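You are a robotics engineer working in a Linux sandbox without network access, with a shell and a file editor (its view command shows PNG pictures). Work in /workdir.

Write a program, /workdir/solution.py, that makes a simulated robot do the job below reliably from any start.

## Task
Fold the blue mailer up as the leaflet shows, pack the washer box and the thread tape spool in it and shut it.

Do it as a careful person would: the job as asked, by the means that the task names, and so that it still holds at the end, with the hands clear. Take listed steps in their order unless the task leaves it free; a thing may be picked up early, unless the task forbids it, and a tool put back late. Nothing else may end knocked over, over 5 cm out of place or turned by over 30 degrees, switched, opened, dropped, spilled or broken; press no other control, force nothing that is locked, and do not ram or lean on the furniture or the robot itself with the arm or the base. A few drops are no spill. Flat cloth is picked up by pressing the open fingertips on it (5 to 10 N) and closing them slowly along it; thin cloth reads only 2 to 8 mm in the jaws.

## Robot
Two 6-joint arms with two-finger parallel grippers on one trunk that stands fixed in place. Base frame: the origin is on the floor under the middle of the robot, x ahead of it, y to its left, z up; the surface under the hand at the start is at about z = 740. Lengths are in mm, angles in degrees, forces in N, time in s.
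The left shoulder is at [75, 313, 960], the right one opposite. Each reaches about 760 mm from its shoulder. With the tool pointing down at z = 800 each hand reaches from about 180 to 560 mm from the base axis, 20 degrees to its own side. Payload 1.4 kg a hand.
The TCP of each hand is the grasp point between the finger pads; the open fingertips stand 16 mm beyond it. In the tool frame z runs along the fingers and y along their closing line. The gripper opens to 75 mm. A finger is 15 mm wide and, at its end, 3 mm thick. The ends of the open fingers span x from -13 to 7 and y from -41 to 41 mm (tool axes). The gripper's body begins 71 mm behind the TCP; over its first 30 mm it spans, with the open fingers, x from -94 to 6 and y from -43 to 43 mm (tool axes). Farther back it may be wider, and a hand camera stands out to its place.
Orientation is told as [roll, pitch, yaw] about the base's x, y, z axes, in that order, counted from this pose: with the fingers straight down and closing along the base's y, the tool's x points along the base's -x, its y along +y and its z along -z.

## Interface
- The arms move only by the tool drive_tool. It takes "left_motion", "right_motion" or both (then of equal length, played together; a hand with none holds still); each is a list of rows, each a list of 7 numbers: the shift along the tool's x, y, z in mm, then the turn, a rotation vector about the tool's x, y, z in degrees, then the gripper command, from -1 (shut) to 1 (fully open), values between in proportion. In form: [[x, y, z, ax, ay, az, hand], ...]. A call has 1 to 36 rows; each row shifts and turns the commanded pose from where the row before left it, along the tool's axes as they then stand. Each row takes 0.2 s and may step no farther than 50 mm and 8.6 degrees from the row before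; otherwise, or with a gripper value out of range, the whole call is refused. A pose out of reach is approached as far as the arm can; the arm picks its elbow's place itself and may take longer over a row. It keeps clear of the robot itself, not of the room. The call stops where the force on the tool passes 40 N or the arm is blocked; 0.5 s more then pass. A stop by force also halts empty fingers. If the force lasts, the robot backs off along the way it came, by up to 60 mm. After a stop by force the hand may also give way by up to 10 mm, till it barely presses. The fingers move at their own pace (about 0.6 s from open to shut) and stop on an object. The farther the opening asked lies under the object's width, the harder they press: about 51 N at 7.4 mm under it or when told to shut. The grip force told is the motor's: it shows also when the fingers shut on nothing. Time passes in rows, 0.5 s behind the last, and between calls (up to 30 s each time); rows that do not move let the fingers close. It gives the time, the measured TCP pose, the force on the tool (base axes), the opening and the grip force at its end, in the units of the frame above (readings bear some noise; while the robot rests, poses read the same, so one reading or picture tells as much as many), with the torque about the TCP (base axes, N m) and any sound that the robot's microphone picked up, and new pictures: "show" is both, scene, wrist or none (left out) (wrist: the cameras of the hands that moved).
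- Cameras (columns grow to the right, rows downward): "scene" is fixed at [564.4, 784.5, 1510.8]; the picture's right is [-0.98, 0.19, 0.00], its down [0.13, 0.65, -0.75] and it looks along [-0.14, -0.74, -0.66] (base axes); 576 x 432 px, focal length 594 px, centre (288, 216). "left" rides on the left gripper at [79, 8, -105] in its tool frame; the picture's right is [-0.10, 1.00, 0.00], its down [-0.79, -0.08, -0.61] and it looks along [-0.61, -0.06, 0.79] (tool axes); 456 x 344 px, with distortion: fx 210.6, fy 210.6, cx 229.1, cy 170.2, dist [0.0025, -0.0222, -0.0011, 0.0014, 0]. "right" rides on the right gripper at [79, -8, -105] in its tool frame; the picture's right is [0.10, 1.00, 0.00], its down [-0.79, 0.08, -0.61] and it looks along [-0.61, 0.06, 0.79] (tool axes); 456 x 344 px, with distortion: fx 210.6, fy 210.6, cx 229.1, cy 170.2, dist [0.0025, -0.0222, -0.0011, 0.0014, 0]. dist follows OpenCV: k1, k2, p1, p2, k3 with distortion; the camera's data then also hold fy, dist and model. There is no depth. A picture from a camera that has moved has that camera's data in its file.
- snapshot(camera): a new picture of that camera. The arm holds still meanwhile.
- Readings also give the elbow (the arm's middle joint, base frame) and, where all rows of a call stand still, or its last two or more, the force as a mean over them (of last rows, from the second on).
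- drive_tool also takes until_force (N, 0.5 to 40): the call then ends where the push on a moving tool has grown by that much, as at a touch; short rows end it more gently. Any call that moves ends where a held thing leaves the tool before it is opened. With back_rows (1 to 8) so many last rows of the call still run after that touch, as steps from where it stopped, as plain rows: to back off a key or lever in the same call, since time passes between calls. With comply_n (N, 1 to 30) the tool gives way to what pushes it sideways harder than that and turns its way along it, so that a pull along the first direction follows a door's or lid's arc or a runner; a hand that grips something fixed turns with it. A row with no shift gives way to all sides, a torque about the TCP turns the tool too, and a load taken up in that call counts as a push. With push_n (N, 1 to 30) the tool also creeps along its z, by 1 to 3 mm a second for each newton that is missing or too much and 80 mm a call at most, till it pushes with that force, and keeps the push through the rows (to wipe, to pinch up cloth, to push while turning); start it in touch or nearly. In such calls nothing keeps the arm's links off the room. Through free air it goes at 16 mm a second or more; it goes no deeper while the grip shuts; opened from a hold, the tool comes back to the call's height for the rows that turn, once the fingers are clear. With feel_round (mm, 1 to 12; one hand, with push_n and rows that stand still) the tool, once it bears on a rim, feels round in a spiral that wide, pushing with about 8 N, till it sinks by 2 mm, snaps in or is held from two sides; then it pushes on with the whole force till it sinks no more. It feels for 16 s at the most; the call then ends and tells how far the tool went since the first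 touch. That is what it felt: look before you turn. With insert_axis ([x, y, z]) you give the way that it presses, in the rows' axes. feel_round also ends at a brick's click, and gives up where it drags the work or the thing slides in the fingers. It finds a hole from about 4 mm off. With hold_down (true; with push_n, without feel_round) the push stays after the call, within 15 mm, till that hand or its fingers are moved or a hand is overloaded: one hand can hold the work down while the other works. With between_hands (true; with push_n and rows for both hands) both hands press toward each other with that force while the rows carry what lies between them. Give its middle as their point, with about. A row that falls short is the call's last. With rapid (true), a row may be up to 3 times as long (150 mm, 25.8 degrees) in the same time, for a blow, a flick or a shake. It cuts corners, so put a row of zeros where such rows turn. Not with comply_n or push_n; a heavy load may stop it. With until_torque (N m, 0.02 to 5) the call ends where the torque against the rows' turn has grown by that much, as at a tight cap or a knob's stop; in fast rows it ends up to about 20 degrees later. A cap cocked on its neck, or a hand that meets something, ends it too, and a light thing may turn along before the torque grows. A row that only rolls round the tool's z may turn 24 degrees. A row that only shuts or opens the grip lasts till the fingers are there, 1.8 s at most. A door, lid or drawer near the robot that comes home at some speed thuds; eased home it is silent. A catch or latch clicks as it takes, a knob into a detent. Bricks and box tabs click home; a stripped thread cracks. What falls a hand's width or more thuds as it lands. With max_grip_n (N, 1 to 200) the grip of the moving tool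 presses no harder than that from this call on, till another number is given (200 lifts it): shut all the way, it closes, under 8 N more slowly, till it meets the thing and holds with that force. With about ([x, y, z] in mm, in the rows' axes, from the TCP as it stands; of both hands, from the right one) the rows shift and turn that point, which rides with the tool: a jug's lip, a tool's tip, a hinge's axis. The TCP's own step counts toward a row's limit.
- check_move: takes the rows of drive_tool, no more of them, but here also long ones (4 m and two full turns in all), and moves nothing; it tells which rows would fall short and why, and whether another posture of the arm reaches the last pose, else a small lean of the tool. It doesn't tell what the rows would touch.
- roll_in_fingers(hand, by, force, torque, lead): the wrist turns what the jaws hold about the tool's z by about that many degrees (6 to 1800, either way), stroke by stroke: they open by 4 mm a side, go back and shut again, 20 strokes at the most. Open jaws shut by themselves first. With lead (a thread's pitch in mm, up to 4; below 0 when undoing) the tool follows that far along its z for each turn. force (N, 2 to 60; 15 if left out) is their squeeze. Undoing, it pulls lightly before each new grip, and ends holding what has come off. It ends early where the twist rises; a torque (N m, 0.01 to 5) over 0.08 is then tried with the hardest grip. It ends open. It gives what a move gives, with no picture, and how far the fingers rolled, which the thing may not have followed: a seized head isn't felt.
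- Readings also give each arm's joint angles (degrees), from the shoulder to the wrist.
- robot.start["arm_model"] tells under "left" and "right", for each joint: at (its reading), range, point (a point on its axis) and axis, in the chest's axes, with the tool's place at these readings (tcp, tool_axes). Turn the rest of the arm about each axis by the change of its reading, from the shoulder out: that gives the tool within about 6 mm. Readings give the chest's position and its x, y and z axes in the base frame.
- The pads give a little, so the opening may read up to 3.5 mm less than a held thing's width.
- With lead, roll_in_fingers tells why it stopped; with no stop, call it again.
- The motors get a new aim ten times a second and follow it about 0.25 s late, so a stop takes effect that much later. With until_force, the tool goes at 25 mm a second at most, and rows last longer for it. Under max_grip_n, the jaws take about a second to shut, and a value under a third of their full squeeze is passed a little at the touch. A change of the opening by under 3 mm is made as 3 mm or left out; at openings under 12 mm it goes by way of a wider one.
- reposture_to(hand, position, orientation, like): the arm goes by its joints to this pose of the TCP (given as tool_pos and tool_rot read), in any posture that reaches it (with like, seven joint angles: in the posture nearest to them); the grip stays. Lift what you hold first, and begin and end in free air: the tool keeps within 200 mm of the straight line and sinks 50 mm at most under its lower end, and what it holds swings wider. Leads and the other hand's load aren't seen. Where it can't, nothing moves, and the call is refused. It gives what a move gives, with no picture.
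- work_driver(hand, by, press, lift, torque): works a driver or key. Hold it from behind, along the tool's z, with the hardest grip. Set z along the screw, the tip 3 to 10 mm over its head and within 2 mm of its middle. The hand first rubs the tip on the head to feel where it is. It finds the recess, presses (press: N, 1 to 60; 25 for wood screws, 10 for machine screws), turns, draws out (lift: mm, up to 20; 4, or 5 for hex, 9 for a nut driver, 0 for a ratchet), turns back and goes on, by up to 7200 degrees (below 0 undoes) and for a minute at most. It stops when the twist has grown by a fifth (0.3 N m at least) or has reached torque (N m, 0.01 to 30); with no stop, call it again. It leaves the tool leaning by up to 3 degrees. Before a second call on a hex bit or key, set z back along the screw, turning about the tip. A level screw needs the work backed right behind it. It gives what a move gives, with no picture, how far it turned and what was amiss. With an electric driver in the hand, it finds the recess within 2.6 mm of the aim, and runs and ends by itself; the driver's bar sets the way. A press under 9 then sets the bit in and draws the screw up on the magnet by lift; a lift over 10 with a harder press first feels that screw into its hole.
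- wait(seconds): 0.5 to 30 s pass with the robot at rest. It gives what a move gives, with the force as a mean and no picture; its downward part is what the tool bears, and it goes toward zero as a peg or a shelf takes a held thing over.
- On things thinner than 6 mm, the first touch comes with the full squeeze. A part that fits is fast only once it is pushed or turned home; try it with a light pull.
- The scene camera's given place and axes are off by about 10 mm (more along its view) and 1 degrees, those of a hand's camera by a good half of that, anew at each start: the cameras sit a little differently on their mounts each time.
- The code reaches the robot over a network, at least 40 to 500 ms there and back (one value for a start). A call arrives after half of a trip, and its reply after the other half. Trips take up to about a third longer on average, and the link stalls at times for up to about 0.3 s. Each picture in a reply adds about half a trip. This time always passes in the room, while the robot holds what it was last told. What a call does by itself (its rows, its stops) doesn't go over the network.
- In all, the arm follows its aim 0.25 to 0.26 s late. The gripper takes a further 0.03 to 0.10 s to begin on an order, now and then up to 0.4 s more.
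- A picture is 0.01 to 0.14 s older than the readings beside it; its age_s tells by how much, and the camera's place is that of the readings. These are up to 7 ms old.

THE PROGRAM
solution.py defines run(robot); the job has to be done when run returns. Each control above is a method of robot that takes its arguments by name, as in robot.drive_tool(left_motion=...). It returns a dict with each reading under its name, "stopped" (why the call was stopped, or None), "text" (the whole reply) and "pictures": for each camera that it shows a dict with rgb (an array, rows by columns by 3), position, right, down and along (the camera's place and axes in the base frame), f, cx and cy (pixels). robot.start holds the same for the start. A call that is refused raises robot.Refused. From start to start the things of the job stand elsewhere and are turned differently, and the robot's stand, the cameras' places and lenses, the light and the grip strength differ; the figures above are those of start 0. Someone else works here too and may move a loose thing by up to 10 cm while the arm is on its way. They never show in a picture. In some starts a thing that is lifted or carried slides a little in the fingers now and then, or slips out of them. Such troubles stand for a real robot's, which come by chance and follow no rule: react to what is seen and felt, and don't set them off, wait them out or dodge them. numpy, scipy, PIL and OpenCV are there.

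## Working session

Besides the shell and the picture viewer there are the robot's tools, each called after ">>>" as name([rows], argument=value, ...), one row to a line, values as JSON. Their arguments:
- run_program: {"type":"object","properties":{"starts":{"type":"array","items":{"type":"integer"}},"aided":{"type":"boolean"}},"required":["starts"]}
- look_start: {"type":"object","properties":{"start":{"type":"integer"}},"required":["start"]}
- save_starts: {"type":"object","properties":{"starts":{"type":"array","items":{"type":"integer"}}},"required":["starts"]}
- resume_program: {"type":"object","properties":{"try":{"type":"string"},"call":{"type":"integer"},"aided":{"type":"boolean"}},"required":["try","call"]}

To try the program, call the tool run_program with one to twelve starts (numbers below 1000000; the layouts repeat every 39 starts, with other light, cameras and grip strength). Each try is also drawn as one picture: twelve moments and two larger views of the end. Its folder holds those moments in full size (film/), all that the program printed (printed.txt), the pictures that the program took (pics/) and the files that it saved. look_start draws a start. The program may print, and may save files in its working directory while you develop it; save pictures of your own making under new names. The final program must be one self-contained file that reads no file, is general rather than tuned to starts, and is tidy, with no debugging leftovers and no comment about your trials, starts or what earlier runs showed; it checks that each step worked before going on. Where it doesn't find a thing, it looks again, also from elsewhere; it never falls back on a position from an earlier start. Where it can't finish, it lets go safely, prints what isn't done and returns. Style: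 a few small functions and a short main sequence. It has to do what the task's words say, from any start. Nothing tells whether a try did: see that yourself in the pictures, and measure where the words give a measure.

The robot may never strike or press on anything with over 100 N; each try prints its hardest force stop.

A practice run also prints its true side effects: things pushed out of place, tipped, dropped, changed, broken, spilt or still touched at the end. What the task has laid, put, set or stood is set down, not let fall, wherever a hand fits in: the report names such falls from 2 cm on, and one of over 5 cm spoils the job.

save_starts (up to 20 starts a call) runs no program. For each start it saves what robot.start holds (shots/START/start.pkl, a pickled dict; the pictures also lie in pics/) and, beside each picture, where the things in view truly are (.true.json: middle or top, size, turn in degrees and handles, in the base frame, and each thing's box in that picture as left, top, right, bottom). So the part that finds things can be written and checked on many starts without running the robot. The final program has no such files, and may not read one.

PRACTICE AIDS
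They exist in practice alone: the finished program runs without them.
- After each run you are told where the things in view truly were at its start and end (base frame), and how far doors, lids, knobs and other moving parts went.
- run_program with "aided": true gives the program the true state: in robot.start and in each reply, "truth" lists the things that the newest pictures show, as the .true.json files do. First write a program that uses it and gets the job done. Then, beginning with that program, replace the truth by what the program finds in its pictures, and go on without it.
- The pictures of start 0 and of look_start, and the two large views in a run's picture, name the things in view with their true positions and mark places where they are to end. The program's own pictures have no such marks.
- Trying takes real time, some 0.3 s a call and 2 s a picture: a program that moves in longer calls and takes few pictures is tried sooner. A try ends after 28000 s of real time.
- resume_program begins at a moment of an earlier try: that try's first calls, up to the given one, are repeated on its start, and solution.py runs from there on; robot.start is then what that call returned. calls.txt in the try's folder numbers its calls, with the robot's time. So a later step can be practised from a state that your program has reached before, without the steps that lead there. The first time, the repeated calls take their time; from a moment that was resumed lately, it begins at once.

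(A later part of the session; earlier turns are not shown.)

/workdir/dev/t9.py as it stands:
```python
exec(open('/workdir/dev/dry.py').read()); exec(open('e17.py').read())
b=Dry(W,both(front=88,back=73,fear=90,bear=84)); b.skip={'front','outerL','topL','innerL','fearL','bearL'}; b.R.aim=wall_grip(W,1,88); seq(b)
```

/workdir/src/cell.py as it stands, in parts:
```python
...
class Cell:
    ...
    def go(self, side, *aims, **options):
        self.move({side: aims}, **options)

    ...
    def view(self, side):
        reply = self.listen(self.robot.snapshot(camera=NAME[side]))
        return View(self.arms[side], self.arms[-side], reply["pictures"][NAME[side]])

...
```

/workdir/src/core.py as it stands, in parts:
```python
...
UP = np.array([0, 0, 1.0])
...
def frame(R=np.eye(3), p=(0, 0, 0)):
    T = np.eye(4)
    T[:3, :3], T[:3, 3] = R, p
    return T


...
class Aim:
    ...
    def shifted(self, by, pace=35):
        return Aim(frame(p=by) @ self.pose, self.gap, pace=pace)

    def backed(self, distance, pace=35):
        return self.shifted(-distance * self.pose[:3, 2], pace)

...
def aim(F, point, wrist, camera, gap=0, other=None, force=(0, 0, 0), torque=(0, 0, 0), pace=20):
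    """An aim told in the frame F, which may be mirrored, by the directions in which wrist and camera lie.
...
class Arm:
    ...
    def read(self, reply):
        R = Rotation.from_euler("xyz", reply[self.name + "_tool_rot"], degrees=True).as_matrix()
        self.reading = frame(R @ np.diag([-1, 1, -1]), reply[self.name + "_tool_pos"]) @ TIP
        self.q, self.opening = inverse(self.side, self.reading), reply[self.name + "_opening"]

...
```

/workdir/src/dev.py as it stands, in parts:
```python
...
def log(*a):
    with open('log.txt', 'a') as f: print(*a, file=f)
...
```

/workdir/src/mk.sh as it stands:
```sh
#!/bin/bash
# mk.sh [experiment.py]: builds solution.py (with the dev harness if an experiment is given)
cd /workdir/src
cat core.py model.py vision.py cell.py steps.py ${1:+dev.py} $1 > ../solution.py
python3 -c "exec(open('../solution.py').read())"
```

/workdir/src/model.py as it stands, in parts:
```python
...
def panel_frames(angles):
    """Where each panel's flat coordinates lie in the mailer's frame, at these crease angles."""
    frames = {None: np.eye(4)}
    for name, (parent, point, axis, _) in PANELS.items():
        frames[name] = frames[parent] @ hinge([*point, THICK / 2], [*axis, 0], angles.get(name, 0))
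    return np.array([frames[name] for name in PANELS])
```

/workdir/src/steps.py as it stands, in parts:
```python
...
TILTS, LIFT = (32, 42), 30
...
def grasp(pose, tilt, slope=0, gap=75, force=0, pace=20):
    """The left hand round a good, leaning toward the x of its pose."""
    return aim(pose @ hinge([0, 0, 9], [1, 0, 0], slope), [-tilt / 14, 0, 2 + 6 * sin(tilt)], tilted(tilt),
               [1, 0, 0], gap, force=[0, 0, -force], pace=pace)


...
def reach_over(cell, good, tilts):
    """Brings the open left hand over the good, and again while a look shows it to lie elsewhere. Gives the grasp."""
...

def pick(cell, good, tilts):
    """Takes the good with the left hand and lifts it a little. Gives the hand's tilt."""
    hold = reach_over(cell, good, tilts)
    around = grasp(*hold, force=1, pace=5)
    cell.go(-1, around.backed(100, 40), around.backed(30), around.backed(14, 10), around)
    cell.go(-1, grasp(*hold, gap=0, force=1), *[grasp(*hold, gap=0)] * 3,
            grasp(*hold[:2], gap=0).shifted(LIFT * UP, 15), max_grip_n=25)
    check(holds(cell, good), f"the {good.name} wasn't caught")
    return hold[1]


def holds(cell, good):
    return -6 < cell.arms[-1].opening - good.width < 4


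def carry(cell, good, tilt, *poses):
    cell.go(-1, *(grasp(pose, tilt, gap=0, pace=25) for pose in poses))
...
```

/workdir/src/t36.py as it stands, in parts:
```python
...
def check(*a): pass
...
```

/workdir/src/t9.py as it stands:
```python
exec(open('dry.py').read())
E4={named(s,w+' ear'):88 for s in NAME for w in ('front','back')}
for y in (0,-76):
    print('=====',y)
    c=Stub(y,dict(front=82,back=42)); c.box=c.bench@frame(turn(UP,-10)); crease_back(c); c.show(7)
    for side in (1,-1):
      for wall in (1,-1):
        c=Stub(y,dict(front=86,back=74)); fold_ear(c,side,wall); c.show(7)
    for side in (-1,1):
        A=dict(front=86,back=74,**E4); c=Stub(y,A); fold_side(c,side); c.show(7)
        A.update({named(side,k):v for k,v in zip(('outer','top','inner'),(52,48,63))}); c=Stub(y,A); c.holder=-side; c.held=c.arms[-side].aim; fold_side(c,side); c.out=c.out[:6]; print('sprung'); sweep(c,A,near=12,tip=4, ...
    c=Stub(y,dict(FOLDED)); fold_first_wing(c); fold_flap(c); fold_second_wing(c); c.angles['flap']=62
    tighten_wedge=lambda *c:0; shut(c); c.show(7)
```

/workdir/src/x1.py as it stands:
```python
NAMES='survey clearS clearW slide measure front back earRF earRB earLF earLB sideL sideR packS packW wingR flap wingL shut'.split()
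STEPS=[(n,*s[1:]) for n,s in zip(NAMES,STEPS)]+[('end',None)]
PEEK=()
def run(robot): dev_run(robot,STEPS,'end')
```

```bash
cd /workdir/src; python3 - <<'E'
s=open('steps.py').read()
old=s[s.index('def pick(cell, good, tilts):'):s.index('def holds(cell, good):')]
new='''def pick(cell, good, tilts):
    """Takes the good with the left hand, after a last look from close by, and lifts it a little. Gives the tilt."""
    pose, tilt, slope = reach_over(cell, good, tilts)
    cell.go(-1, *(grasp(pose, tilt, slope).backed(distance) for distance in (100, 45)))
    if (seen := find_good([cell.view(-1)], good, cell.table, cell.box @ panel_frames(cell.angles))) is not None:
        check(norm(seen[:3, 3] - pose[:3, 3]) < 30, f"the {good.name} has moved")
        pose = frame(pose[:3, :3], seen[:3, 3])
    around, closed = grasp(pose, tilt, slope, force=1, pace=5), grasp(pose, tilt, slope, gap=0)
    cell.go(-1, around.backed(38, 10), around.backed(14, 10), around)
    cell.go(-1, grasp(pose, tilt, slope, gap=0, force=1), closed, closed, closed,
            grasp(pose, tilt, gap=0).shifted(LIFT * UP, 15), max_grip_n=25)
    check(holds(cell, good), f"the {good.name} wasn't caught")
    return tilt


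'''
open('steps.py','w').write(s.replace(old,new))
E
cat >> dev.py <<'E'
_fg = find_good
def find_good(views, good, table, frames):
    p = _fg(views, good, table, frames)
    if len(views) == 1 and sys._getframe(1).f_code.co_name == 'pick':
        log('  CLOSE', good.name[:6], None if p is None else (inv(views[0].arm.aim.pose) @ p)[:3, 3])
    return p
E
python3 t9.py | tail -3; ./mk.sh x1.py
```

```text
   begin_roll:438 r [67.  0. 58.]  tip:Ri=0 fing:Rt=1 fing:Ri=0 tip:Rfe=2
   begin_roll:438 r [67.  0. 52.]  tip:Ri=0 tip:Rfe=2 fing:Ri=0
   tuck_flap:809 r [ -0. -31.  69.] [ 56.  23. 138. -19. 124. -44.] 7
```

>>> run_program(starts=[239,256,257,258,259,260,261,262,263,264,265,266], aided=true)

```text
start 239: the program ran to its end; ended at 597 s after 223 calls; force stops 0; side effects: none; picture: runs/082_start239/film.png
truly, at the start (base frame, mm): blue mailer middle [301.0, -83.0, 741.0], turned -118.0 degrees; washer box middle [473.0, 161.0, 749.0], turned -131.0 degrees; blue mailer inside top [305.0, -85.0, 743.0], turned -118.0 degrees; thread tape spool middle [521.0, 74.0, 748.0], turned 30.0 degrees; blue mailer right outer wall middle [247.0, -187.0, 741.0], turned to -0.0 degrees (shut 90.0, open 0.0); blue mailer right back ear middle [324.0, -217.0, 741.0], turned to 0.0 degrees (shut 90.0, open 0.0); blue mailer right wall top middle [232.0, -216.0, 741.0], turned to 0.0 degrees (shut 90.0, open 0.0); blue mailer back wall middle [375.0, -121.0, 741.0], turned to -0.0 degrees (shut 90.0, open 0.0); blue mailer right inner wall middle [218.0, -244.0, 741.0], turned to 0.0 degrees (shut 90.0, open 0.0); blue mailer right front ear middle [179.0, -141.0, 741.0], turned to -0.0 degrees (shut 90.0, open 0.0); blue mailer front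 wall middle [228.0, -44.0, 741.0], turned to 0.0 degrees (shut 90.0, open 0.0); blue mailer right lid wing middle [403.0, -246.0, 741.0], turned to 0.0 degrees (shut 90.0, open 0.0); blue mailer lid middle [447.0, -159.0, 741.0], turned to -0.0 degrees (shut 90.0, open 0.0); blue mailer left back ear middle [424.0, -24.0, 741.0], turned to 0.0 degrees (shut 90.0, open 0.0); blue mailer left outer wall middle [356.0, 22.0, 741.0], turned to -0.0 degrees (shut 90.0, open 0.0); blue mailer left front ear middle [279.0, 51.0, 741.0], turned to -0.0 degrees (shut 90.0, open 0.0)
truly, at the end (base frame, mm): blue mailer left wall top middle [384.0, 139.0, 799.0], turned to 92.6 degrees (shut 90.0, open 0.0); blue mailer right wall top middle [397.0, -31.0, 799.0], turned to 92.9 degrees (shut 90.0, open 0.0); blue mailer left outer wall middle [384.0, 143.0, 771.0], turned to 89.5 degrees (shut 90.0, open 0.0); blue mailer right outer wall middle [397.0, -34.0, 771.0], turned to 89.5 degrees (shut 90.0, open 0.0); blue mailer left lid wing middle [386.0, 131.0, 776.0], turned to 91.1 degrees (shut 90.0, open 0.0); blue mailer left inner wall middle [384.0, 135.0, 771.0], turned to 86.7 degrees (shut 90.0, open 0.0); blue mailer right lid wing middle [397.0, -21.0, 776.0], turned to 92.7 degrees (shut 90.0, open 0.0); blue mailer right inner wall middle [397.0, -27.0, 771.0], turned to 86.4 degrees (shut 90.0, open 0.0); blue mailer lid middle [391.0, 54.0, 797.0], turned to 91.4 degrees (shut 90.0, open 0.0); blue mailer front wall middle [336.0, 50.0, 770.0], turned to 89.3 degrees (shut 90.0, open 0.0); blue mailer back wall middle [444.0, 58.0, 771.0], turned to 91.2 degrees (shut 90.0, open 0.0); leaflet middle [553.0, -400.0, 873.0], turned -136.0 degrees; yellow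 dish towel middle [727.0, -8.0, 769.0], its own corners [[770.0, -126.0, 746.0], [733.0, -24.0, 741.0], [706.0, 81.0, 741.0], [792.0, 14.0, 741.0]], 16% lying open
truly, parts that move: blue mailer right outer wall turns from 90 (shut) to 0 (open) degrees: -0 at the start, -0 to 90.5 on the way, 89.5 at the end; blue mailer right back ear turns from 90 (shut) to 0 (open) degrees: 0 at the start, -3.6 to 156 on the way, 89.5 at the end; blue mailer right wall top turns from 90 (shut) to 0 (open) degrees: 0 at the start, -0.1 to 98 on the way, 92.9 at the end; blue mailer back wall turns from 90 (shut) to 0 (open) degrees: -0 at the start, -0 to 137.5 on the way, 91.2 at the end; blue mailer right inner wall turns from 90 (shut) to 0 (open) degrees: 0 at the start, 0 to 103.3 on the way, 86.4 at the end; blue mailer right front ear turns from 90 (shut) to 0 (open) degrees: -0 at the start, -4.6 to 162.8 on the way, 89.5 at the end; blue mailer front wall turns from 90 (shut) to 0 (open) degrees: 0 at the start, 0 to 138.1 on the way, 89.3 at the end; blue mailer right lid wing turns from 90 (shut) to 0 (open) degrees: 0 at the start, -1.5 to 160.5 on the way, 92.7 at the end

start 256: the program ran to its end; ended at 635 s after 251 calls; force stops 0; side effects: none; picture: runs/082_start256/film.png
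truly, at the start (base frame, mm): blue mailer middle [244.0, -131.0, 741.0], turned -135.0 degrees; washer box middle [404.0, 137.0, 749.0], turned 151.0 degrees; blue mailer inside top [247.0, -134.0, 743.0], turned -135.0 degrees; thread tape spool middle [488.0, 42.0, 748.0], turned 45.0 degrees; blue mailer left front ear middle [263.0, 3.0, 741.0], turned to -0.0 degrees (shut 90.0, open 0.0); blue mailer left inner wall middle [373.0, -3.0, 741.0], turned to 0.0 degrees (shut 90.0, open 0.0); blue mailer left wall top middle [350.0, -25.0, 741.0], turned to 0.0 degrees (shut 90.0, open 0.0); blue mailer left outer wall middle [327.0, -48.0, 741.0], turned to -0.0 degrees (shut 90.0, open 0.0); blue mailer back wall middle [303.0, -190.0, 741.0], turned to -0.0 degrees (shut 90.0, open 0.0); blue mailer right back ear middle [225.0, -266.0, 741.0], turned to 0.0 degrees (shut 90.0, open 0.0); blue mailer lid middle [361.0, -248.0, 741.0], turned to -0.0 degrees (shut 90.0, open 0.0); blue mailer right outer wall middle [161.0, -214.0, 741.0], turned to -0.0 degrees (shut 90.0, open 0.0); blue mailer right lid wing middle [292.0, -317.0, 741.0], turned to 0.0 degrees (shut 90.0, open 0.0); blue mailer left back ear middle [379.0, -112.0, 741.0], turned to 0.0 degrees (shut 90.0, open 0.0); blue mailer front wall middle [186.0, -73.0, 741.0], turned to 0.0 degrees (shut 90.0, open 0.0); blue mailer right wall top middle [138.0, -237.0, 741.0], turned to 0.0 degrees (shut 90.0, open 0.0)
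truly, at the end (base frame, mm): blue mailer right wall top middle [363.0, -70.0, 799.0], turned to 92.8 degrees (shut 90.0, open 0.0); blue mailer left wall top middle [377.0, 99.0, 799.0], turned to 92.4 degrees (shut 90.0, open 0.0); blue mailer right outer wall middle [363.0, -74.0, 771.0], turned to 89.5 degrees (shut 90.0, open 0.0); blue mailer right inner wall middle [363.0, -67.0, 771.0], turned to 86.5 degrees (shut 90.0, open 0.0); blue mailer right lid wing middle [365.0, -60.0, 776.0], turned to 95.3 degrees (shut 90.0, open 0.0); blue mailer left outer wall middle [378.0, 103.0, 771.0], turned to 89.5 degrees (shut 90.0, open 0.0); blue mailer left inner wall middle [377.0, 96.0, 771.0], turned to 86.9 degrees (shut 90.0, open 0.0); blue mailer left lid wing middle [377.0, 90.0, 776.0], turned to 93.1 degrees (shut 90.0, open 0.0); blue mailer lid middle [371.0, 14.0, 797.0], turned to 91.4 degrees (shut 90.0, open 0.0); blue mailer front wall middle [316.0, 19.0, 770.0], turned to 89.3 degrees (shut 90.0, open 0.0); blue mailer tuck flap middle [319.0, 19.0, 769.0], turned to 88.2 degrees (shut 90.0, open 0.0); blue mailer back wall middle [424.0, 10.0, 771.0], turned to 91.1 degrees (shut 90.0, open 0.0); leaflet middle [554.0, -441.0, 873.0], turned -135.0 degrees; yellow dish towel middle [692.0, -43.0, 769.0], its own corners [[734.0, -161.0, 746.0], [697.0, -60.0, 741.0], [671.0, 46.0, 741.0], [757.0, -21.0, 741.0]], 16% lying open
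truly, parts that move: blue mailer left front ear turns from 90 (shut) to 0 (open) degrees: -0 at the start, -3.4 to 156.1 on the way, 89.5 at the end; blue mailer left inner wall turns from 90 (shut) to 0 (open) degrees: 0 at the start, 0 to 104.7 on the way, 86.9 at the end; blue mailer left wall top turns from 90 (shut) to 0 (open) degrees: 0 at the start, -0.1 to 94.3 on the way, 92.4 at the end; blue mailer left outer wall turns from 90 (shut) to 0 (open) degrees: -0 at the start, -0 to 90.5 on the way, 89.5 at the end; blue mailer back wall turns from 90 (shut) to 0 (open) degrees: -0 at the start, -0 to 137.7 on the way, 91.1 at the end; blue mailer right back ear turns from 90 (shut) to 0 (open) degrees: 0 at the start, -3.7 to 152.9 on the way, 89.5 at the end; blue mailer lid turns from 90 (shut) to 0 (open) degrees: -0 at the start, -2.2 to 91.4 on the way, 91.4 at the end; blue mailer right outer wall turns from 90 (shut) to 0 (open) degrees: -0 at the start, -0.1 to 90.4 on the way, 89.5 at the end
TROUBLE clear_way the washer box wasn't caught

start 257: the program ran to its end; ended at 627 s after 232 calls; force stops 0; side effects: none; picture: runs/082_start257/film.png
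truly, at the start (base frame, mm): blue mailer middle [378.0, 15.0, 741.0], turned -136.0 degrees; washer box middle [581.0, 195.0, 749.0], turned -99.0 degrees; blue mailer inside top [381.0, 12.0, 743.0], turned -136.0 degrees; thread tape spool middle [658.0, 96.0, 748.0], turned 23.0 degrees; blue mailer right outer wall middle [294.0, -67.0, 741.0], turned to -0.0 degrees (shut 90.0, open 0.0); blue mailer right wall top middle [270.0, -89.0, 741.0], turned to 0.0 degrees (shut 90.0, open 0.0); blue mailer right inner wall middle [248.0, -111.0, 741.0], turned to 0.0 degrees (shut 90.0, open 0.0); blue mailer right front ear middle [243.0, -2.0, 741.0], turned to -0.0 degrees (shut 90.0, open 0.0); blue mailer right back ear middle [357.0, -119.0, 741.0], turned to 0.0 degrees (shut 90.0, open 0.0); blue mailer front wall middle [320.0, 75.0, 741.0], turned to -0.0 degrees (shut 90.0, open 0.0); blue mailer back wall middle [436.0, -44.0, 741.0], turned to -0.0 degrees (shut 90.0, open 0.0); blue mailer right lid wing middle [422.0, -172.0, 741.0], turned to 0.0 degrees (shut 90.0, open 0.0); blue mailer lid middle [493.0, -103.0, 741.0], turned to -0.0 degrees (shut 90.0, open 0.0); blue mailer left outer wall middle [462.0, 97.0, 741.0], turned to -0.0 degrees (shut 90.0, open 0.0); blue mailer left front ear middle [399.0, 149.0, 741.0], turned to -0.0 degrees (shut 90.0, open 0.0); blue mailer left back ear middle [513.0, 32.0, 741.0], turned to 0.0 degrees (shut 90.0, open 0.0)
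truly, at the end (base frame, mm): blue mailer right wall top middle [393.0, -87.0, 799.0], turned to 92.7 degrees (shut 90.0, open 0.0); blue mailer left wall top middle [404.0, 84.0, 799.0], turned to 92.6 degrees (shut 90.0, open 0.0); blue mailer right outer wall middle [393.0, -90.0, 771.0], turned to 89.5 degrees (shut 90.0, open 0.0); blue mailer right inner wall middle [393.0, -83.0, 771.0], turned to 86.6 degrees (shut 90.0, open 0.0); blue mailer right lid wing middle [394.0, -77.0, 776.0], turned to 94.9 degrees (shut 90.0, open 0.0); blue mailer left outer wall middle [404.0, 87.0, 771.0], turned to 89.5 degrees (shut 90.0, open 0.0); blue mailer left inner wall middle [404.0, 80.0, 771.0], turned to 86.7 degrees (shut 90.0, open 0.0); blue mailer left lid wing middle [404.0, 74.0, 776.0], turned to 93.9 degrees (shut 90.0, open 0.0); blue mailer lid middle [399.0, -2.0, 797.0], turned to 91.3 degrees (shut 90.0, open 0.0); blue mailer front wall middle [344.0, 2.0, 770.0], turned to 89.2 degrees (shut 90.0, open 0.0); blue mailer back wall middle [452.0, -5.0, 771.0], turned to 91.2 degrees (shut 90.0, open 0.0); leaflet middle [674.0, -344.0, 873.0], turned -116.0 degrees
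truly, parts that move: blue mailer right outer wall turns from 90 (shut) to 0 (open) degrees: -0 at the start, -0 to 90.4 on the way, 89.5 at the end; blue mailer right wall top turns from 90 (shut) to 0 (open) degrees: 0 at the start, 0 to 98.5 on the way, 92.7 at the end; blue mailer right inner wall turns from 90 (shut) to 0 (open) degrees: 0 at the start, 0 to 109.2 on the way, 86.6 at the end; blue mailer right front ear turns from 90 (shut) to 0 (open) degrees: -0 at the start, -4.8 to 158.2 on the way, 89.5 at the end; blue mailer right back ear turns from 90 (shut) to 0 (open) degrees: 0 at the start, -4.6 to 150.5 on the way, 89.5 at the end; blue mailer front wall turns from 90 (shut) to 0 (open) degrees: -0 at the start, -0 to 138.2 on the way, 89.2 at the end; blue mailer back wall turns from 90 (shut) to 0 (open) degrees: -0 at the start, -0 to 137.6 on the way, 91.2 at the end; blue mailer right lid wing turns from 90 (shut) to 0 (open) degrees: 0 at the start, -2 to 161.2 on the way, 94.9 at the end
TROUBLE clear_way the washer box has moved

start 258: the program ran to its end; ended at 631 s after 225 calls; force stops 0; side effects: none; picture: runs/082_start258/film.png
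truly, at the start (base frame, mm): blue mailer middle [295.0, -96.0, 741.0], turned -130.0 degrees; washer box middle [470.0, 124.0, 749.0], turned 88.0 degrees; blue mailer inside top [298.0, -99.0, 743.0], turned -130.0 degrees; thread tape spool middle [530.0, -3.0, 748.0], turned 36.0 degrees; blue mailer back wall middle [358.0, -150.0, 741.0], turned to -0.0 degrees (shut 90.0, open 0.0); blue mailer right back ear middle [286.0, -232.0, 741.0], turned to 0.0 degrees (shut 90.0, open 0.0); blue mailer right outer wall middle [219.0, -186.0, 741.0], turned to -0.0 degrees (shut 90.0, open 0.0); blue mailer right wall top middle [198.0, -210.0, 741.0], turned to 0.0 degrees (shut 90.0, open 0.0); blue mailer front wall middle [232.0, -43.0, 741.0], turned to 0.0 degrees (shut 90.0, open 0.0); blue mailer lid middle [420.0, -203.0, 741.0], turned to -0.0 degrees (shut 90.0, open 0.0); blue mailer right front ear middle [162.0, -126.0, 741.0], turned to -0.0 degrees (shut 90.0, open 0.0); blue mailer right lid wing middle [357.0, -278.0, 741.0], turned to 0.0 degrees (shut 90.0, open 0.0); blue mailer right inner wall middle [177.0, -234.0, 741.0], turned to 0.0 degrees (shut 90.0, open 0.0); blue mailer left back ear middle [427.0, -67.0, 741.0], turned to 0.0 degrees (shut 90.0, open 0.0); blue mailer left outer wall middle [371.0, -7.0, 741.0], turned to -0.0 degrees (shut 90.0, open 0.0); blue mailer left lid wing middle [484.0, -129.0, 741.0], turned to 0.0 degrees (shut 90.0, open 0.0)
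truly, at the end (base frame, mm): blue mailer left wall top middle [404.0, 85.0, 799.0], turned to 92.7 degrees (shut 90.0, open 0.0); blue mailer right wall top middle [396.0, -85.0, 799.0], turned to 92.9 degrees (shut 90.0, open 0.0); blue mailer left outer wall middle [404.0, 88.0, 771.0], turned to 89.5 degrees (shut 90.0, open 0.0); blue mailer right outer wall middle [396.0, -89.0, 771.0], turned to 89.5 degrees (shut 90.0, open 0.0); blue mailer left inner wall middle [403.0, 81.0, 771.0], turned to 86.6 degrees (shut 90.0, open 0.0); blue mailer left lid wing middle [404.0, 75.0, 776.0], turned to 94.8 degrees (shut 90.0, open 0.0); blue mailer right inner wall middle [396.0, -81.0, 771.0], turned to 86.4 degrees (shut 90.0, open 0.0); blue mailer right lid wing middle [397.0, -75.0, 776.0], turned to 95.1 degrees (shut 90.0, open 0.0); blue mailer lid middle [400.0, 0.0, 797.0], turned to 91.4 degrees (shut 90.0, open 0.0); blue mailer front wall middle [345.0, 2.0, 770.0], turned to 89.3 degrees (shut 90.0, open 0.0); blue mailer back wall middle [453.0, -3.0, 771.0], turned to 91.2 degrees (shut 90.0, open 0.0); leaflet middle [573.0, -447.0, 873.0], turned -154.0 degrees; yellow dish towel middle [727.0, -79.0, 769.0], its own corners [[770.0, -197.0, 746.0], [733.0, -95.0, 741.0], [706.0, 11.0, 741.0], [792.0, -57.0, 741.0]], 16% lying open
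truly, parts that move: blue mailer back wall turns from 90 (shut) to 0 (open) degrees: -0 at the start, -0 to 137.5 on the way, 91.2 at the end; blue mailer right back ear turns from 90 (shut) to 0 (open) degrees: 0 at the start, -3.6 to 156.3 on the way, 89.5 at the end; blue mailer right outer wall turns from 90 (shut) to 0 (open) degrees: -0 at the start, -0 to 90.5 on the way, 89.5 at the end; blue mailer right wall top turns from 90 (shut) to 0 (open) degrees: 0 at the start, -0.2 to 99.1 on the way, 92.9 at the end; blue mailer front wall turns from 90 (shut) to 0 (open) degrees: 0 at the start, 0 to 137.8 on the way, 89.3 at the end; blue mailer lid turns from 90 (shut) to 0 (open) degrees: -0 at the start, -1.4 to 91.4 on the way, 91.4 at the end; blue mailer right front ear turns from 90 (shut) to 0 (open) degrees: -0 at the start, -4.2 to 158.1 on the way, 89.5 at the end; blue mailer right lid wing turns from 90 (shut) to 0 (open) degrees: 0 at the start, -1.4 to 161.4 on the way, 95.1 at the end

start 259: the program ran to its end; ended at 603 s after 224 calls; force stops 0; side effects: none; picture: runs/082_start259/film.png
truly, at the start (base frame, mm): blue mailer middle [386.0, -27.0, 741.0], turned -100.0 degrees; washer box middle [524.0, 260.0, 749.0], turned 74.0 degrees; blue mailer inside top [390.0, -28.0, 743.0], turned -100.0 degrees; thread tape spool middle [589.0, 122.0, 748.0], turned 12.0 degrees; blue mailer right front ear middle [287.0, -119.0, 741.0], turned to -0.0 degrees (shut 90.0, open 0.0); blue mailer right outer wall middle [365.0, -143.0, 741.0], turned to -0.0 degrees (shut 90.0, open 0.0); blue mailer right wall top middle [359.0, -175.0, 741.0], turned to 0.0 degrees (shut 90.0, open 0.0); blue mailer front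 wall middle [305.0, -12.0, 741.0], turned to 0.0 degrees (shut 90.0, open 0.0); blue mailer right inner wall middle [354.0, -206.0, 741.0], turned to 0.0 degrees (shut 90.0, open 0.0); blue mailer right back ear middle [447.0, -149.0, 741.0], turned to 0.0 degrees (shut 90.0, open 0.0); blue mailer back wall middle [468.0, -42.0, 741.0], turned to -0.0 degrees (shut 90.0, open 0.0); blue mailer left front ear middle [326.0, 94.0, 741.0], turned to -0.0 degrees (shut 90.0, open 0.0); blue mailer left outer wall middle [408.0, 88.0, 741.0], turned to -0.0 degrees (shut 90.0, open 0.0); blue mailer right lid wing middle [531.0, -153.0, 741.0], turned to 0.0 degrees (shut 90.0, open 0.0); blue mailer lid middle [548.0, -57.0, 741.0], turned to -0.0 degrees (shut 90.0, open 0.0); blue mailer left back ear middle [486.0, 65.0, 741.0], turned to 0.0 degrees (shut 90.0, open 0.0)
truly, at the end (base frame, mm): blue mailer left wall top middle [390.0, 93.0, 799.0], turned to 92.3 degrees (shut 90.0, open 0.0); blue mailer right wall top middle [369.0, -76.0, 799.0], turned to 92.9 degrees (shut 90.0, open 0.0); blue mailer left outer wall middle [390.0, 97.0, 771.0], turned to 89.5 degrees (shut 90.0, open 0.0); blue mailer right outer wall middle [369.0, -79.0, 771.0], turned to 89.5 degrees (shut 90.0, open 0.0); blue mailer left inner wall middle [389.0, 90.0, 771.0], turned to 87.0 degrees (shut 90.0, open 0.0); blue mailer left lid wing middle [389.0, 84.0, 776.0], turned to 94.3 degrees (shut 90.0, open 0.0); blue mailer right inner wall middle [370.0, -72.0, 771.0], turned to 86.4 degrees (shut 90.0, open 0.0); blue mailer right lid wing middle [371.0, -67.0, 776.0], turned to 93.3 degrees (shut 90.0, open 0.0); blue mailer lid middle [380.0, 9.0, 797.0], turned to 91.3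 degrees (shut 90.0, open 0.0); blue mailer front wall middle [325.0, 15.0, 770.0], turned to 89.2 degrees (shut 90.0, open 0.0); leaflet middle [718.0, -296.0, 873.0], turned -119.0 degrees
truly, parts that move: blue mailer right front ear turns from 90 (shut) to 0 (open) degrees: -0 at the start, -5 to 155.3 on the way, 89.5 at the end; blue mailer right outer wall turns from 90 (shut) to 0 (open) degrees: -0 at the start, -0 to 90.4 on the way, 89.5 at the end; blue mailer right wall top turns from 90 (shut) to 0 (open) degrees: 0 at the start, -0.3 to 99 on the way, 92.9 at the end; blue mailer front wall turns from 90 (shut) to 0 (open) degrees: 0 at the start, 0 to 138.4 on the way, 89.2 at the end; blue mailer right inner wall turns from 90 (shut) to 0 (open) degrees: 0 at the start, 0 to 108.8 on the way, 86.4 at the end; blue mailer right back ear turns from 90 (shut) to 0 (open) degrees: 0 at the start, -3.6 to 155.4 on the way, 89.5 at the end; blue mailer back wall turns from 90 (shut) to 0 (open) degrees: -0 at the start, -0 to 137.4 on the way, 91.3 at the end; blue mailer left front ear turns from 90 (shut) to 0 (open) degrees: -0 at the start, -5 to 151.8 on the way, 89.5 at the end

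start 260: the program ran to its end; ended at 739 s after 261 calls; force stops 0; side effects: none; picture: runs/082_start260/film.png
truly, at the start (base frame, mm): blue mailer middle [530.0, 16.0, 741.0], turned 140.0 degrees; washer box middle [545.0, 233.0, 749.0], turned 72.0 degrees; blue mailer inside top [527.0, 13.0, 743.0], turned 140.0 degrees; thread tape spool middle [647.0, 142.0, 748.0], turned 33.0 degrees; blue mailer right lid wing middle [349.0, -49.0, 741.0], turned to 0.0 degrees (shut 90.0, open 0.0); blue mailer tuck flap middle [375.0, -171.0, 741.0], turned to -0.0 degrees (shut 90.0, open 0.0); blue mailer lid middle [425.0, -111.0, 741.0], turned to -0.0 degrees (shut 90.0, open 0.0); blue mailer right back ear middle [394.0, 22.0, 741.0], turned to 0.0 degrees (shut 90.0, open 0.0); blue mailer back wall middle [477.0, -48.0, 741.0], turned to -0.0 degrees (shut 90.0, open 0.0); blue mailer left lid wing middle [500.0, -174.0, 741.0], turned to 0.0 degrees (shut 90.0, open 0.0); blue mailer right outer wall middle [439.0, 91.0, 741.0], turned to -0.0 degrees (shut 90.0, open 0.0); blue mailer right wall top middle [414.0, 111.0, 741.0], turned to 0.0 degrees (shut 90.0, open 0.0); blue mailer left back ear middle [561.0, -116.0, 741.0], turned to 0.0 degrees (shut 90.0, open 0.0); blue mailer right inner wall middle [390.0, 132.0, 741.0], turned to 0.0 degrees (shut 90.0, open 0.0); blue mailer left outer wall middle [620.0, -59.0, 741.0], turned to -0.0 degrees (shut 90.0, open 0.0); blue mailer right front ear middle [498.0, 148.0, 741.0], turned to -0.0 degrees (shut 90.0, open 0.0)
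truly, at the end (base frame, mm): blue mailer left wall top middle [410.0, 79.0, 799.0], turned to 92.8 degrees (shut 90.0, open 0.0); blue mailer right wall top middle [392.0, -91.0, 799.0], turned to 92.9 degrees (shut 90.0, open 0.0); blue mailer right outer wall middle [392.0, -94.0, 771.0], turned to 89.5 degrees (shut 90.0, open 0.0); blue mailer left outer wall middle [410.0, 82.0, 771.0], turned to 89.5 degrees (shut 90.0, open 0.0); blue mailer left inner wall middle [409.0, 75.0, 771.0], turned to 86.5 degrees (shut 90.0, open 0.0); blue mailer left lid wing middle [409.0, 69.0, 776.0], turned to 93.5 degrees (shut 90.0, open 0.0); blue mailer right inner wall middle [393.0, -87.0, 771.0], turned to 86.4 degrees (shut 90.0, open 0.0); blue mailer right lid wing middle [394.0, -81.0, 776.0], turned to 94.6 degrees (shut 90.0, open 0.0); blue mailer lid middle [401.0, -6.0, 797.0], turned to 91.3 degrees (shut 90.0, open 0.0); blue mailer front wall middle [347.0, 0.0, 770.0], turned to 89.2 degrees (shut 90.0, open 0.0); blue mailer back wall middle [454.0, -11.0, 771.0], turned to 91.2 degrees (shut 90.0, open 0.0); leaflet middle [743.0, -311.0, 873.0], turned -136.0 degrees
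truly, parts that move: blue mailer right lid wing turns from 90 (shut) to 0 (open) degrees: 0 at the start, -0.9 to 164.3 on the way, 94.6 at the end; blue mailer tuck flap turns from 90 (shut) to 0 (open) degrees: -0 at the start, -1.3 to 122.2 on the way, 88.3 at the end; blue mailer lid turns from 90 (shut) to 0 (open) degrees: -0 at the start, -1.5 to 91.3 on the way, 91.3 at the end; blue mailer right back ear turns from 90 (shut) to 0 (open) degrees: 0 at the start, -3.7 to 152.3 on the way, 89.5 at the end; blue mailer back wall turns from 90 (shut) to 0 (open) degrees: -0 at the start, -0 to 137.4 on the way, 91.2 at the end; blue mailer left lid wing turns from 90 (shut) to 0 (open) degrees: 0 at the start, 0 to 158.5 on the way, 93.5 at the end; blue mailer right outer wall turns from 90 (shut) to 0 (open) degrees: -0 at the start, -0 to 90.4 on the way, 89.5 at the end; blue mailer right wall top turns from 90 (shut) to 0 (open) degrees: 0 at the start, -0.2 to 98.3 on the way, 92.9 at the end
TROUBLE pack the washer box wasn't caught

start 261: the program ran to its end; ended at 598 s after 222 calls; force stops 0; side effects: none; picture: runs/082_start261/film.png
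truly, at the start (base frame, mm): blue mailer middle [294.0, -46.0, 741.0], turned -122.0 degrees; washer box middle [424.0, 176.0, 749.0], turned 146.0 degrees; blue mailer inside top [298.0, -48.0, 743.0], turned -122.0 degrees; thread tape spool middle [514.0, 58.0, 748.0], turned 58.0 degrees; blue mailer back wall middle [365.0, -90.0, 741.0], turned to -0.0 degrees (shut 90.0, open 0.0); blue mailer right back ear middle [306.0, -181.0, 741.0], turned to 0.0 degrees (shut 90.0, open 0.0); blue mailer right outer wall middle [232.0, -145.0, 741.0], turned to -0.0 degrees (shut 90.0, open 0.0); blue mailer lid middle [434.0, -133.0, 741.0], turned to -0.0 degrees (shut 90.0, open 0.0); blue mailer right lid wing middle [382.0, -217.0, 741.0], turned to 0.0 degrees (shut 90.0, open 0.0); blue mailer right wall top middle [215.0, -173.0, 741.0], turned to 0.0 degrees (shut 90.0, open 0.0); blue mailer front wall middle [224.0, -2.0, 741.0], turned to 0.0 degrees (shut 90.0, open 0.0); blue mailer left back ear middle [421.0, 3.0, 741.0], turned to 0.0 degrees (shut 90.0, open 0.0); blue mailer left outer wall middle [357.0, 54.0, 741.0], turned to -0.0 degrees (shut 90.0, open 0.0); blue mailer right front ear middle [167.0, -94.0, 741.0], turned to -0.0 degrees (shut 90.0, open 0.0); blue mailer right inner wall middle [198.0, -200.0, 741.0], turned to 0.0 degrees (shut 90.0, open 0.0); blue mailer left lid wing middle [486.0, -50.0, 741.0], turned to 0.0 degrees (shut 90.0, open 0.0)
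truly, at the end (base frame, mm): blue mailer right wall top middle [380.0, -81.0, 799.0], turned to 93.0 degrees (shut 90.0, open 0.0); blue mailer left wall top middle [385.0, 90.0, 799.0], turned to 91.7 degrees (shut 90.0, open 0.0); blue mailer right outer wall middle [380.0, -84.0, 771.0], turned to 89.5 degrees (shut 90.0, open 0.0); blue mailer right inner wall middle [380.0, -77.0, 771.0], turned to 86.3 degrees (shut 90.0, open 0.0); blue mailer right lid wing middle [381.0, -70.0, 776.0], turned to 96.1 degrees (shut 90.0, open 0.0); blue mailer left outer wall middle [385.0, 93.0, 771.0], turned to 89.5 degrees (shut 90.0, open 0.0); blue mailer left lid wing middle [386.0, 82.0, 776.0], turned to 89.1 degrees (shut 90.0, open 0.0); blue mailer left inner wall middle [385.0, 86.0, 771.0], turned to 87.6 degrees (shut 90.0, open 0.0); blue mailer lid middle [383.0, 5.0, 797.0], turned to 91.3 degrees (shut 90.0, open 0.0); blue mailer front wall middle [328.0, 6.0, 770.0], turned to 89.2 degrees (shut 90.0, open 0.0); blue mailer back wall middle [436.0, 3.0, 771.0], turned to 91.2 degrees (shut 90.0, open 0.0); leaflet middle [579.0, -471.0, 873.0], turned -125.0 degrees; yellow dish towel middle [694.0, -43.0, 768.0], its own corners [[734.0, -161.0, 746.0], [697.0, -60.0, 741.0], [657.0, 40.0, 741.0], [757.0, -21.0, 741.0]], 16% lying open
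truly, parts that move: blue mailer back wall turns from 90 (shut) to 0 (open) degrees: -0 at the start, -0 to 137.8 on the way, 91.2 at the end; blue mailer right back ear turns from 90 (shut) to 0 (open) degrees: 0 at the start, -4.1 to 152 on the way, 89.5 at the end; blue mailer right outer wall turns from 90 (shut) to 0 (open) degrees: -0 at the start, -0 to 90.4 on the way, 89.5 at the end; blue mailer lid turns from 90 (shut) to 0 (open) degrees: -0 at the start, -1.7 to 91.3 on the way, 91.3 at the end; blue mailer right lid wing turns from 90 (shut) to 0 (open) degrees: 0 at the start, -1.3 to 163.5 on the way, 96.1 at the end; blue mailer right wall top turns from 90 (shut) to 0 (open) degrees: 0 at the start, -0.1 to 98.9 on the way, 93 at the end; blue mailer front wall turns from 90 (shut) to 0 (open) degrees: 0 at the start, 0 to 138.6 on the way, 89.2 at the end; blue mailer left back ear turns from 90 (shut) to 0 (open) degrees: 0 at the start, -1.2 to 149.4 on the way, 89.5 at the end

start 262: the program ran to its end; ended at 669 s after 272 calls; force stops 0; side effects: none; picture: runs/082_start262/film.png
truly, at the start (base frame, mm): blue mailer middle [277.0, -183.0, 741.0], turned -124.0 degrees; washer box middle [420.0, 78.0, 749.0], turned 25.0 degrees; blue mailer inside top [280.0, -185.0, 743.0], turned -124.0 degrees; thread tape spool middle [492.0, 35.0, 748.0], turned 24.0 degrees; blue mailer back wall middle [346.0, -229.0, 741.0], turned to -0.0 degrees (shut 90.0, open 0.0); blue mailer lid middle [414.0, -274.0, 741.0], turned to -0.0 degrees (shut 90.0, open 0.0); blue mailer left back ear middle [405.0, -138.0, 741.0], turned to 0.0 degrees (shut 90.0, open 0.0); blue mailer right back ear middle [285.0, -318.0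, 741.0], turned to 0.0 degrees (shut 90.0, open 0.0); blue mailer left outer wall middle [342.0, -85.0, 741.0], turned to -0.0 degrees (shut 90.0, open 0.0); blue mailer left lid wing middle [469.0, -192.0, 741.0], turned to 0.0 degrees (shut 90.0, open 0.0); blue mailer right outer wall middle [212.0, -280.0, 741.0], turned to -0.0 degrees (shut 90.0, open 0.0); blue mailer right lid wing middle [360.0, -356.0, 741.0], turned to 0.0 degrees (shut 90.0, open 0.0); blue mailer front wall middle [208.0, -137.0, 741.0], turned to 0.0 degrees (shut 90.0, open 0.0); blue mailer left wall top middle [360.0, -58.0, 741.0], turned to 0.0 degrees (shut 90.0, open 0.0); blue mailer right wall top middle [194.0, -307.0, 741.0], turned to 0.0 degrees (shut 90.0, open 0.0); blue mailer left front ear middle [269.0, -47.0, 741.0], turned to -0.0 degrees (shut 90.0, open 0.0)
truly, at the end (base frame, mm): blue mailer right wall top middle [397.0, -83.0, 799.0], turned to 92.8 degrees (shut 90.0, open 0.0); blue mailer left wall top middle [404.0, 87.0, 799.0], turned to 92.2 degrees (shut 90.0, open 0.0); blue mailer right outer wall middle [397.0, -87.0, 771.0], turned to 89.5 degrees (shut 90.0, open 0.0); blue mailer left outer wall middle [404.0, 90.0, 771.0], turned to 89.5 degrees (shut 90.0, open 0.0); blue mailer right inner wall middle [397.0, -80.0, 771.0], turned to 86.5 degrees (shut 90.0, open 0.0); blue mailer right lid wing middle [398.0, -74.0, 776.0], turned to 93.4 degrees (shut 90.0, open 0.0); blue mailer left inner wall middle [404.0, 83.0, 771.0], turned to 87.1 degrees (shut 90.0, open 0.0); blue mailer left lid wing middle [404.0, 77.0, 776.0], turned to 93.6 degrees (shut 90.0, open 0.0); blue mailer lid middle [401.0, 2.0, 797.0], turned to 91.3 degrees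 (shut 90.0, open 0.0); blue mailer front wall middle [346.0, 4.0, 770.0], turned to 89.2 degrees (shut 90.0, open 0.0); blue mailer back wall middle [454.0, 0.0, 771.0], turned to 91.3 degrees (shut 90.0, open 0.0); leaflet middle [579.0, -442.0, 873.0], turned -139.0 degrees; yellow dish towel middle [697.0, -41.0, 767.0], its own corners [[734.0, -161.0, 746.0], [697.0, -60.0, 741.0], [658.0, 42.0, 741.0], [761.0, -16.0, 741.0]], 17% lying open
truly, parts that move: blue mailer back wall turns from 90 (shut) to 0 (open) degrees: -0 at the start, -0 to 137.4 on the way, 91.3 at the end; blue mailer lid turns from 90 (shut) to 0 (open) degrees: -0 at the start, -1 to 91.3 on the way, 91.3 at the end; blue mailer left back ear turns from 90 (shut) to 0 (open) degrees: 0 at the start, -1.2 to 153.1 on the way, 89.5 at the end; blue mailer right back ear turns from 90 (shut) to 0 (open) degrees: 0 at the start, -3.6 to 152.6 on the way, 89.5 at the end; blue mailer left outer wall turns from 90 (shut) to 0 (open) degrees: -0 at the start, -0 to 90.4 on the way, 89.5 at the end; blue mailer left lid wing turns from 90 (shut) to 0 (open) degrees: 0 at the start, -0.3 to 159 on the way, 93.6 at the end; blue mailer right outer wall turns from 90 (shut) to 0 (open) degrees: -0 at the start, -0 to 90.4 on the way, 89.5 at the end; blue mailer right lid wing turns from 90 (shut) to 0 (open) degrees: 0 at the start, -0.9 to 164.3 on the way, 93.4 at the end

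start 263: the program ran to its end; ended at 663 s after 228 calls; force stops 1, the hardest at 40 N; side effects: none; picture: runs/082_start263/film.png
truly, at the start (base frame, mm): blue mailer middle [482.0, -197.0, 741.0], turned -167.0 degrees; washer box middle [586.0, 65.0, 749.0], turned 23.0 degrees; blue mailer inside top [483.0, -201.0, 743.0], turned -167.0 degrees; thread tape spool middle [645.0, -26.0, 748.0], turned 52.0 degrees; blue mailer right back ear middle [395.0, -301.0, 741.0], turned to 0.0 degrees (shut 90.0, open 0.0); blue mailer right wall top middle [336.0, -231.0, 741.0], turned to 0.0 degrees (shut 90.0, open 0.0); blue mailer right outer wall middle [368.0, -224.0, 741.0], turned to -0.0 degrees (shut 90.0, open 0.0); blue mailer right inner wall middle [305.0, -239.0, 741.0], turned to 0.0 degrees (shut 90.0, open 0.0); blue mailer right lid wing middle [425.0, -380.0, 741.0], turned to 0.0 degrees (shut 90.0, open 0.0); blue mailer right front ear middle [357.0, -142.0, 741.0], turned to -0.0 degrees (shut 90.0, open 0.0); blue mailer back wall middle [501.0, -278.0, 741.0], turned to -0.0 degrees (shut 90.0, open 0.0); blue mailer lid middle [520.0, -357.0, 741.0], turned to -0.0 degrees (shut 90.0, open 0.0); blue mailer front wall middle [463.0, -116.0, 741.0], turned to 0.0 degrees (shut 90.0, open 0.0); blue mailer tuck flap middle [538.0, -432.0, 741.0], turned to -0.0 degrees (shut 90.0, open 0.0); blue mailer left back ear middle [607.0, -251.0, 741.0], turned to 0.0 degrees (shut 90.0, open 0.0); blue mailer left outer wall middle [596.0, -169.0, 741.0], turned to -0.0 degrees (shut 90.0, open 0.0)
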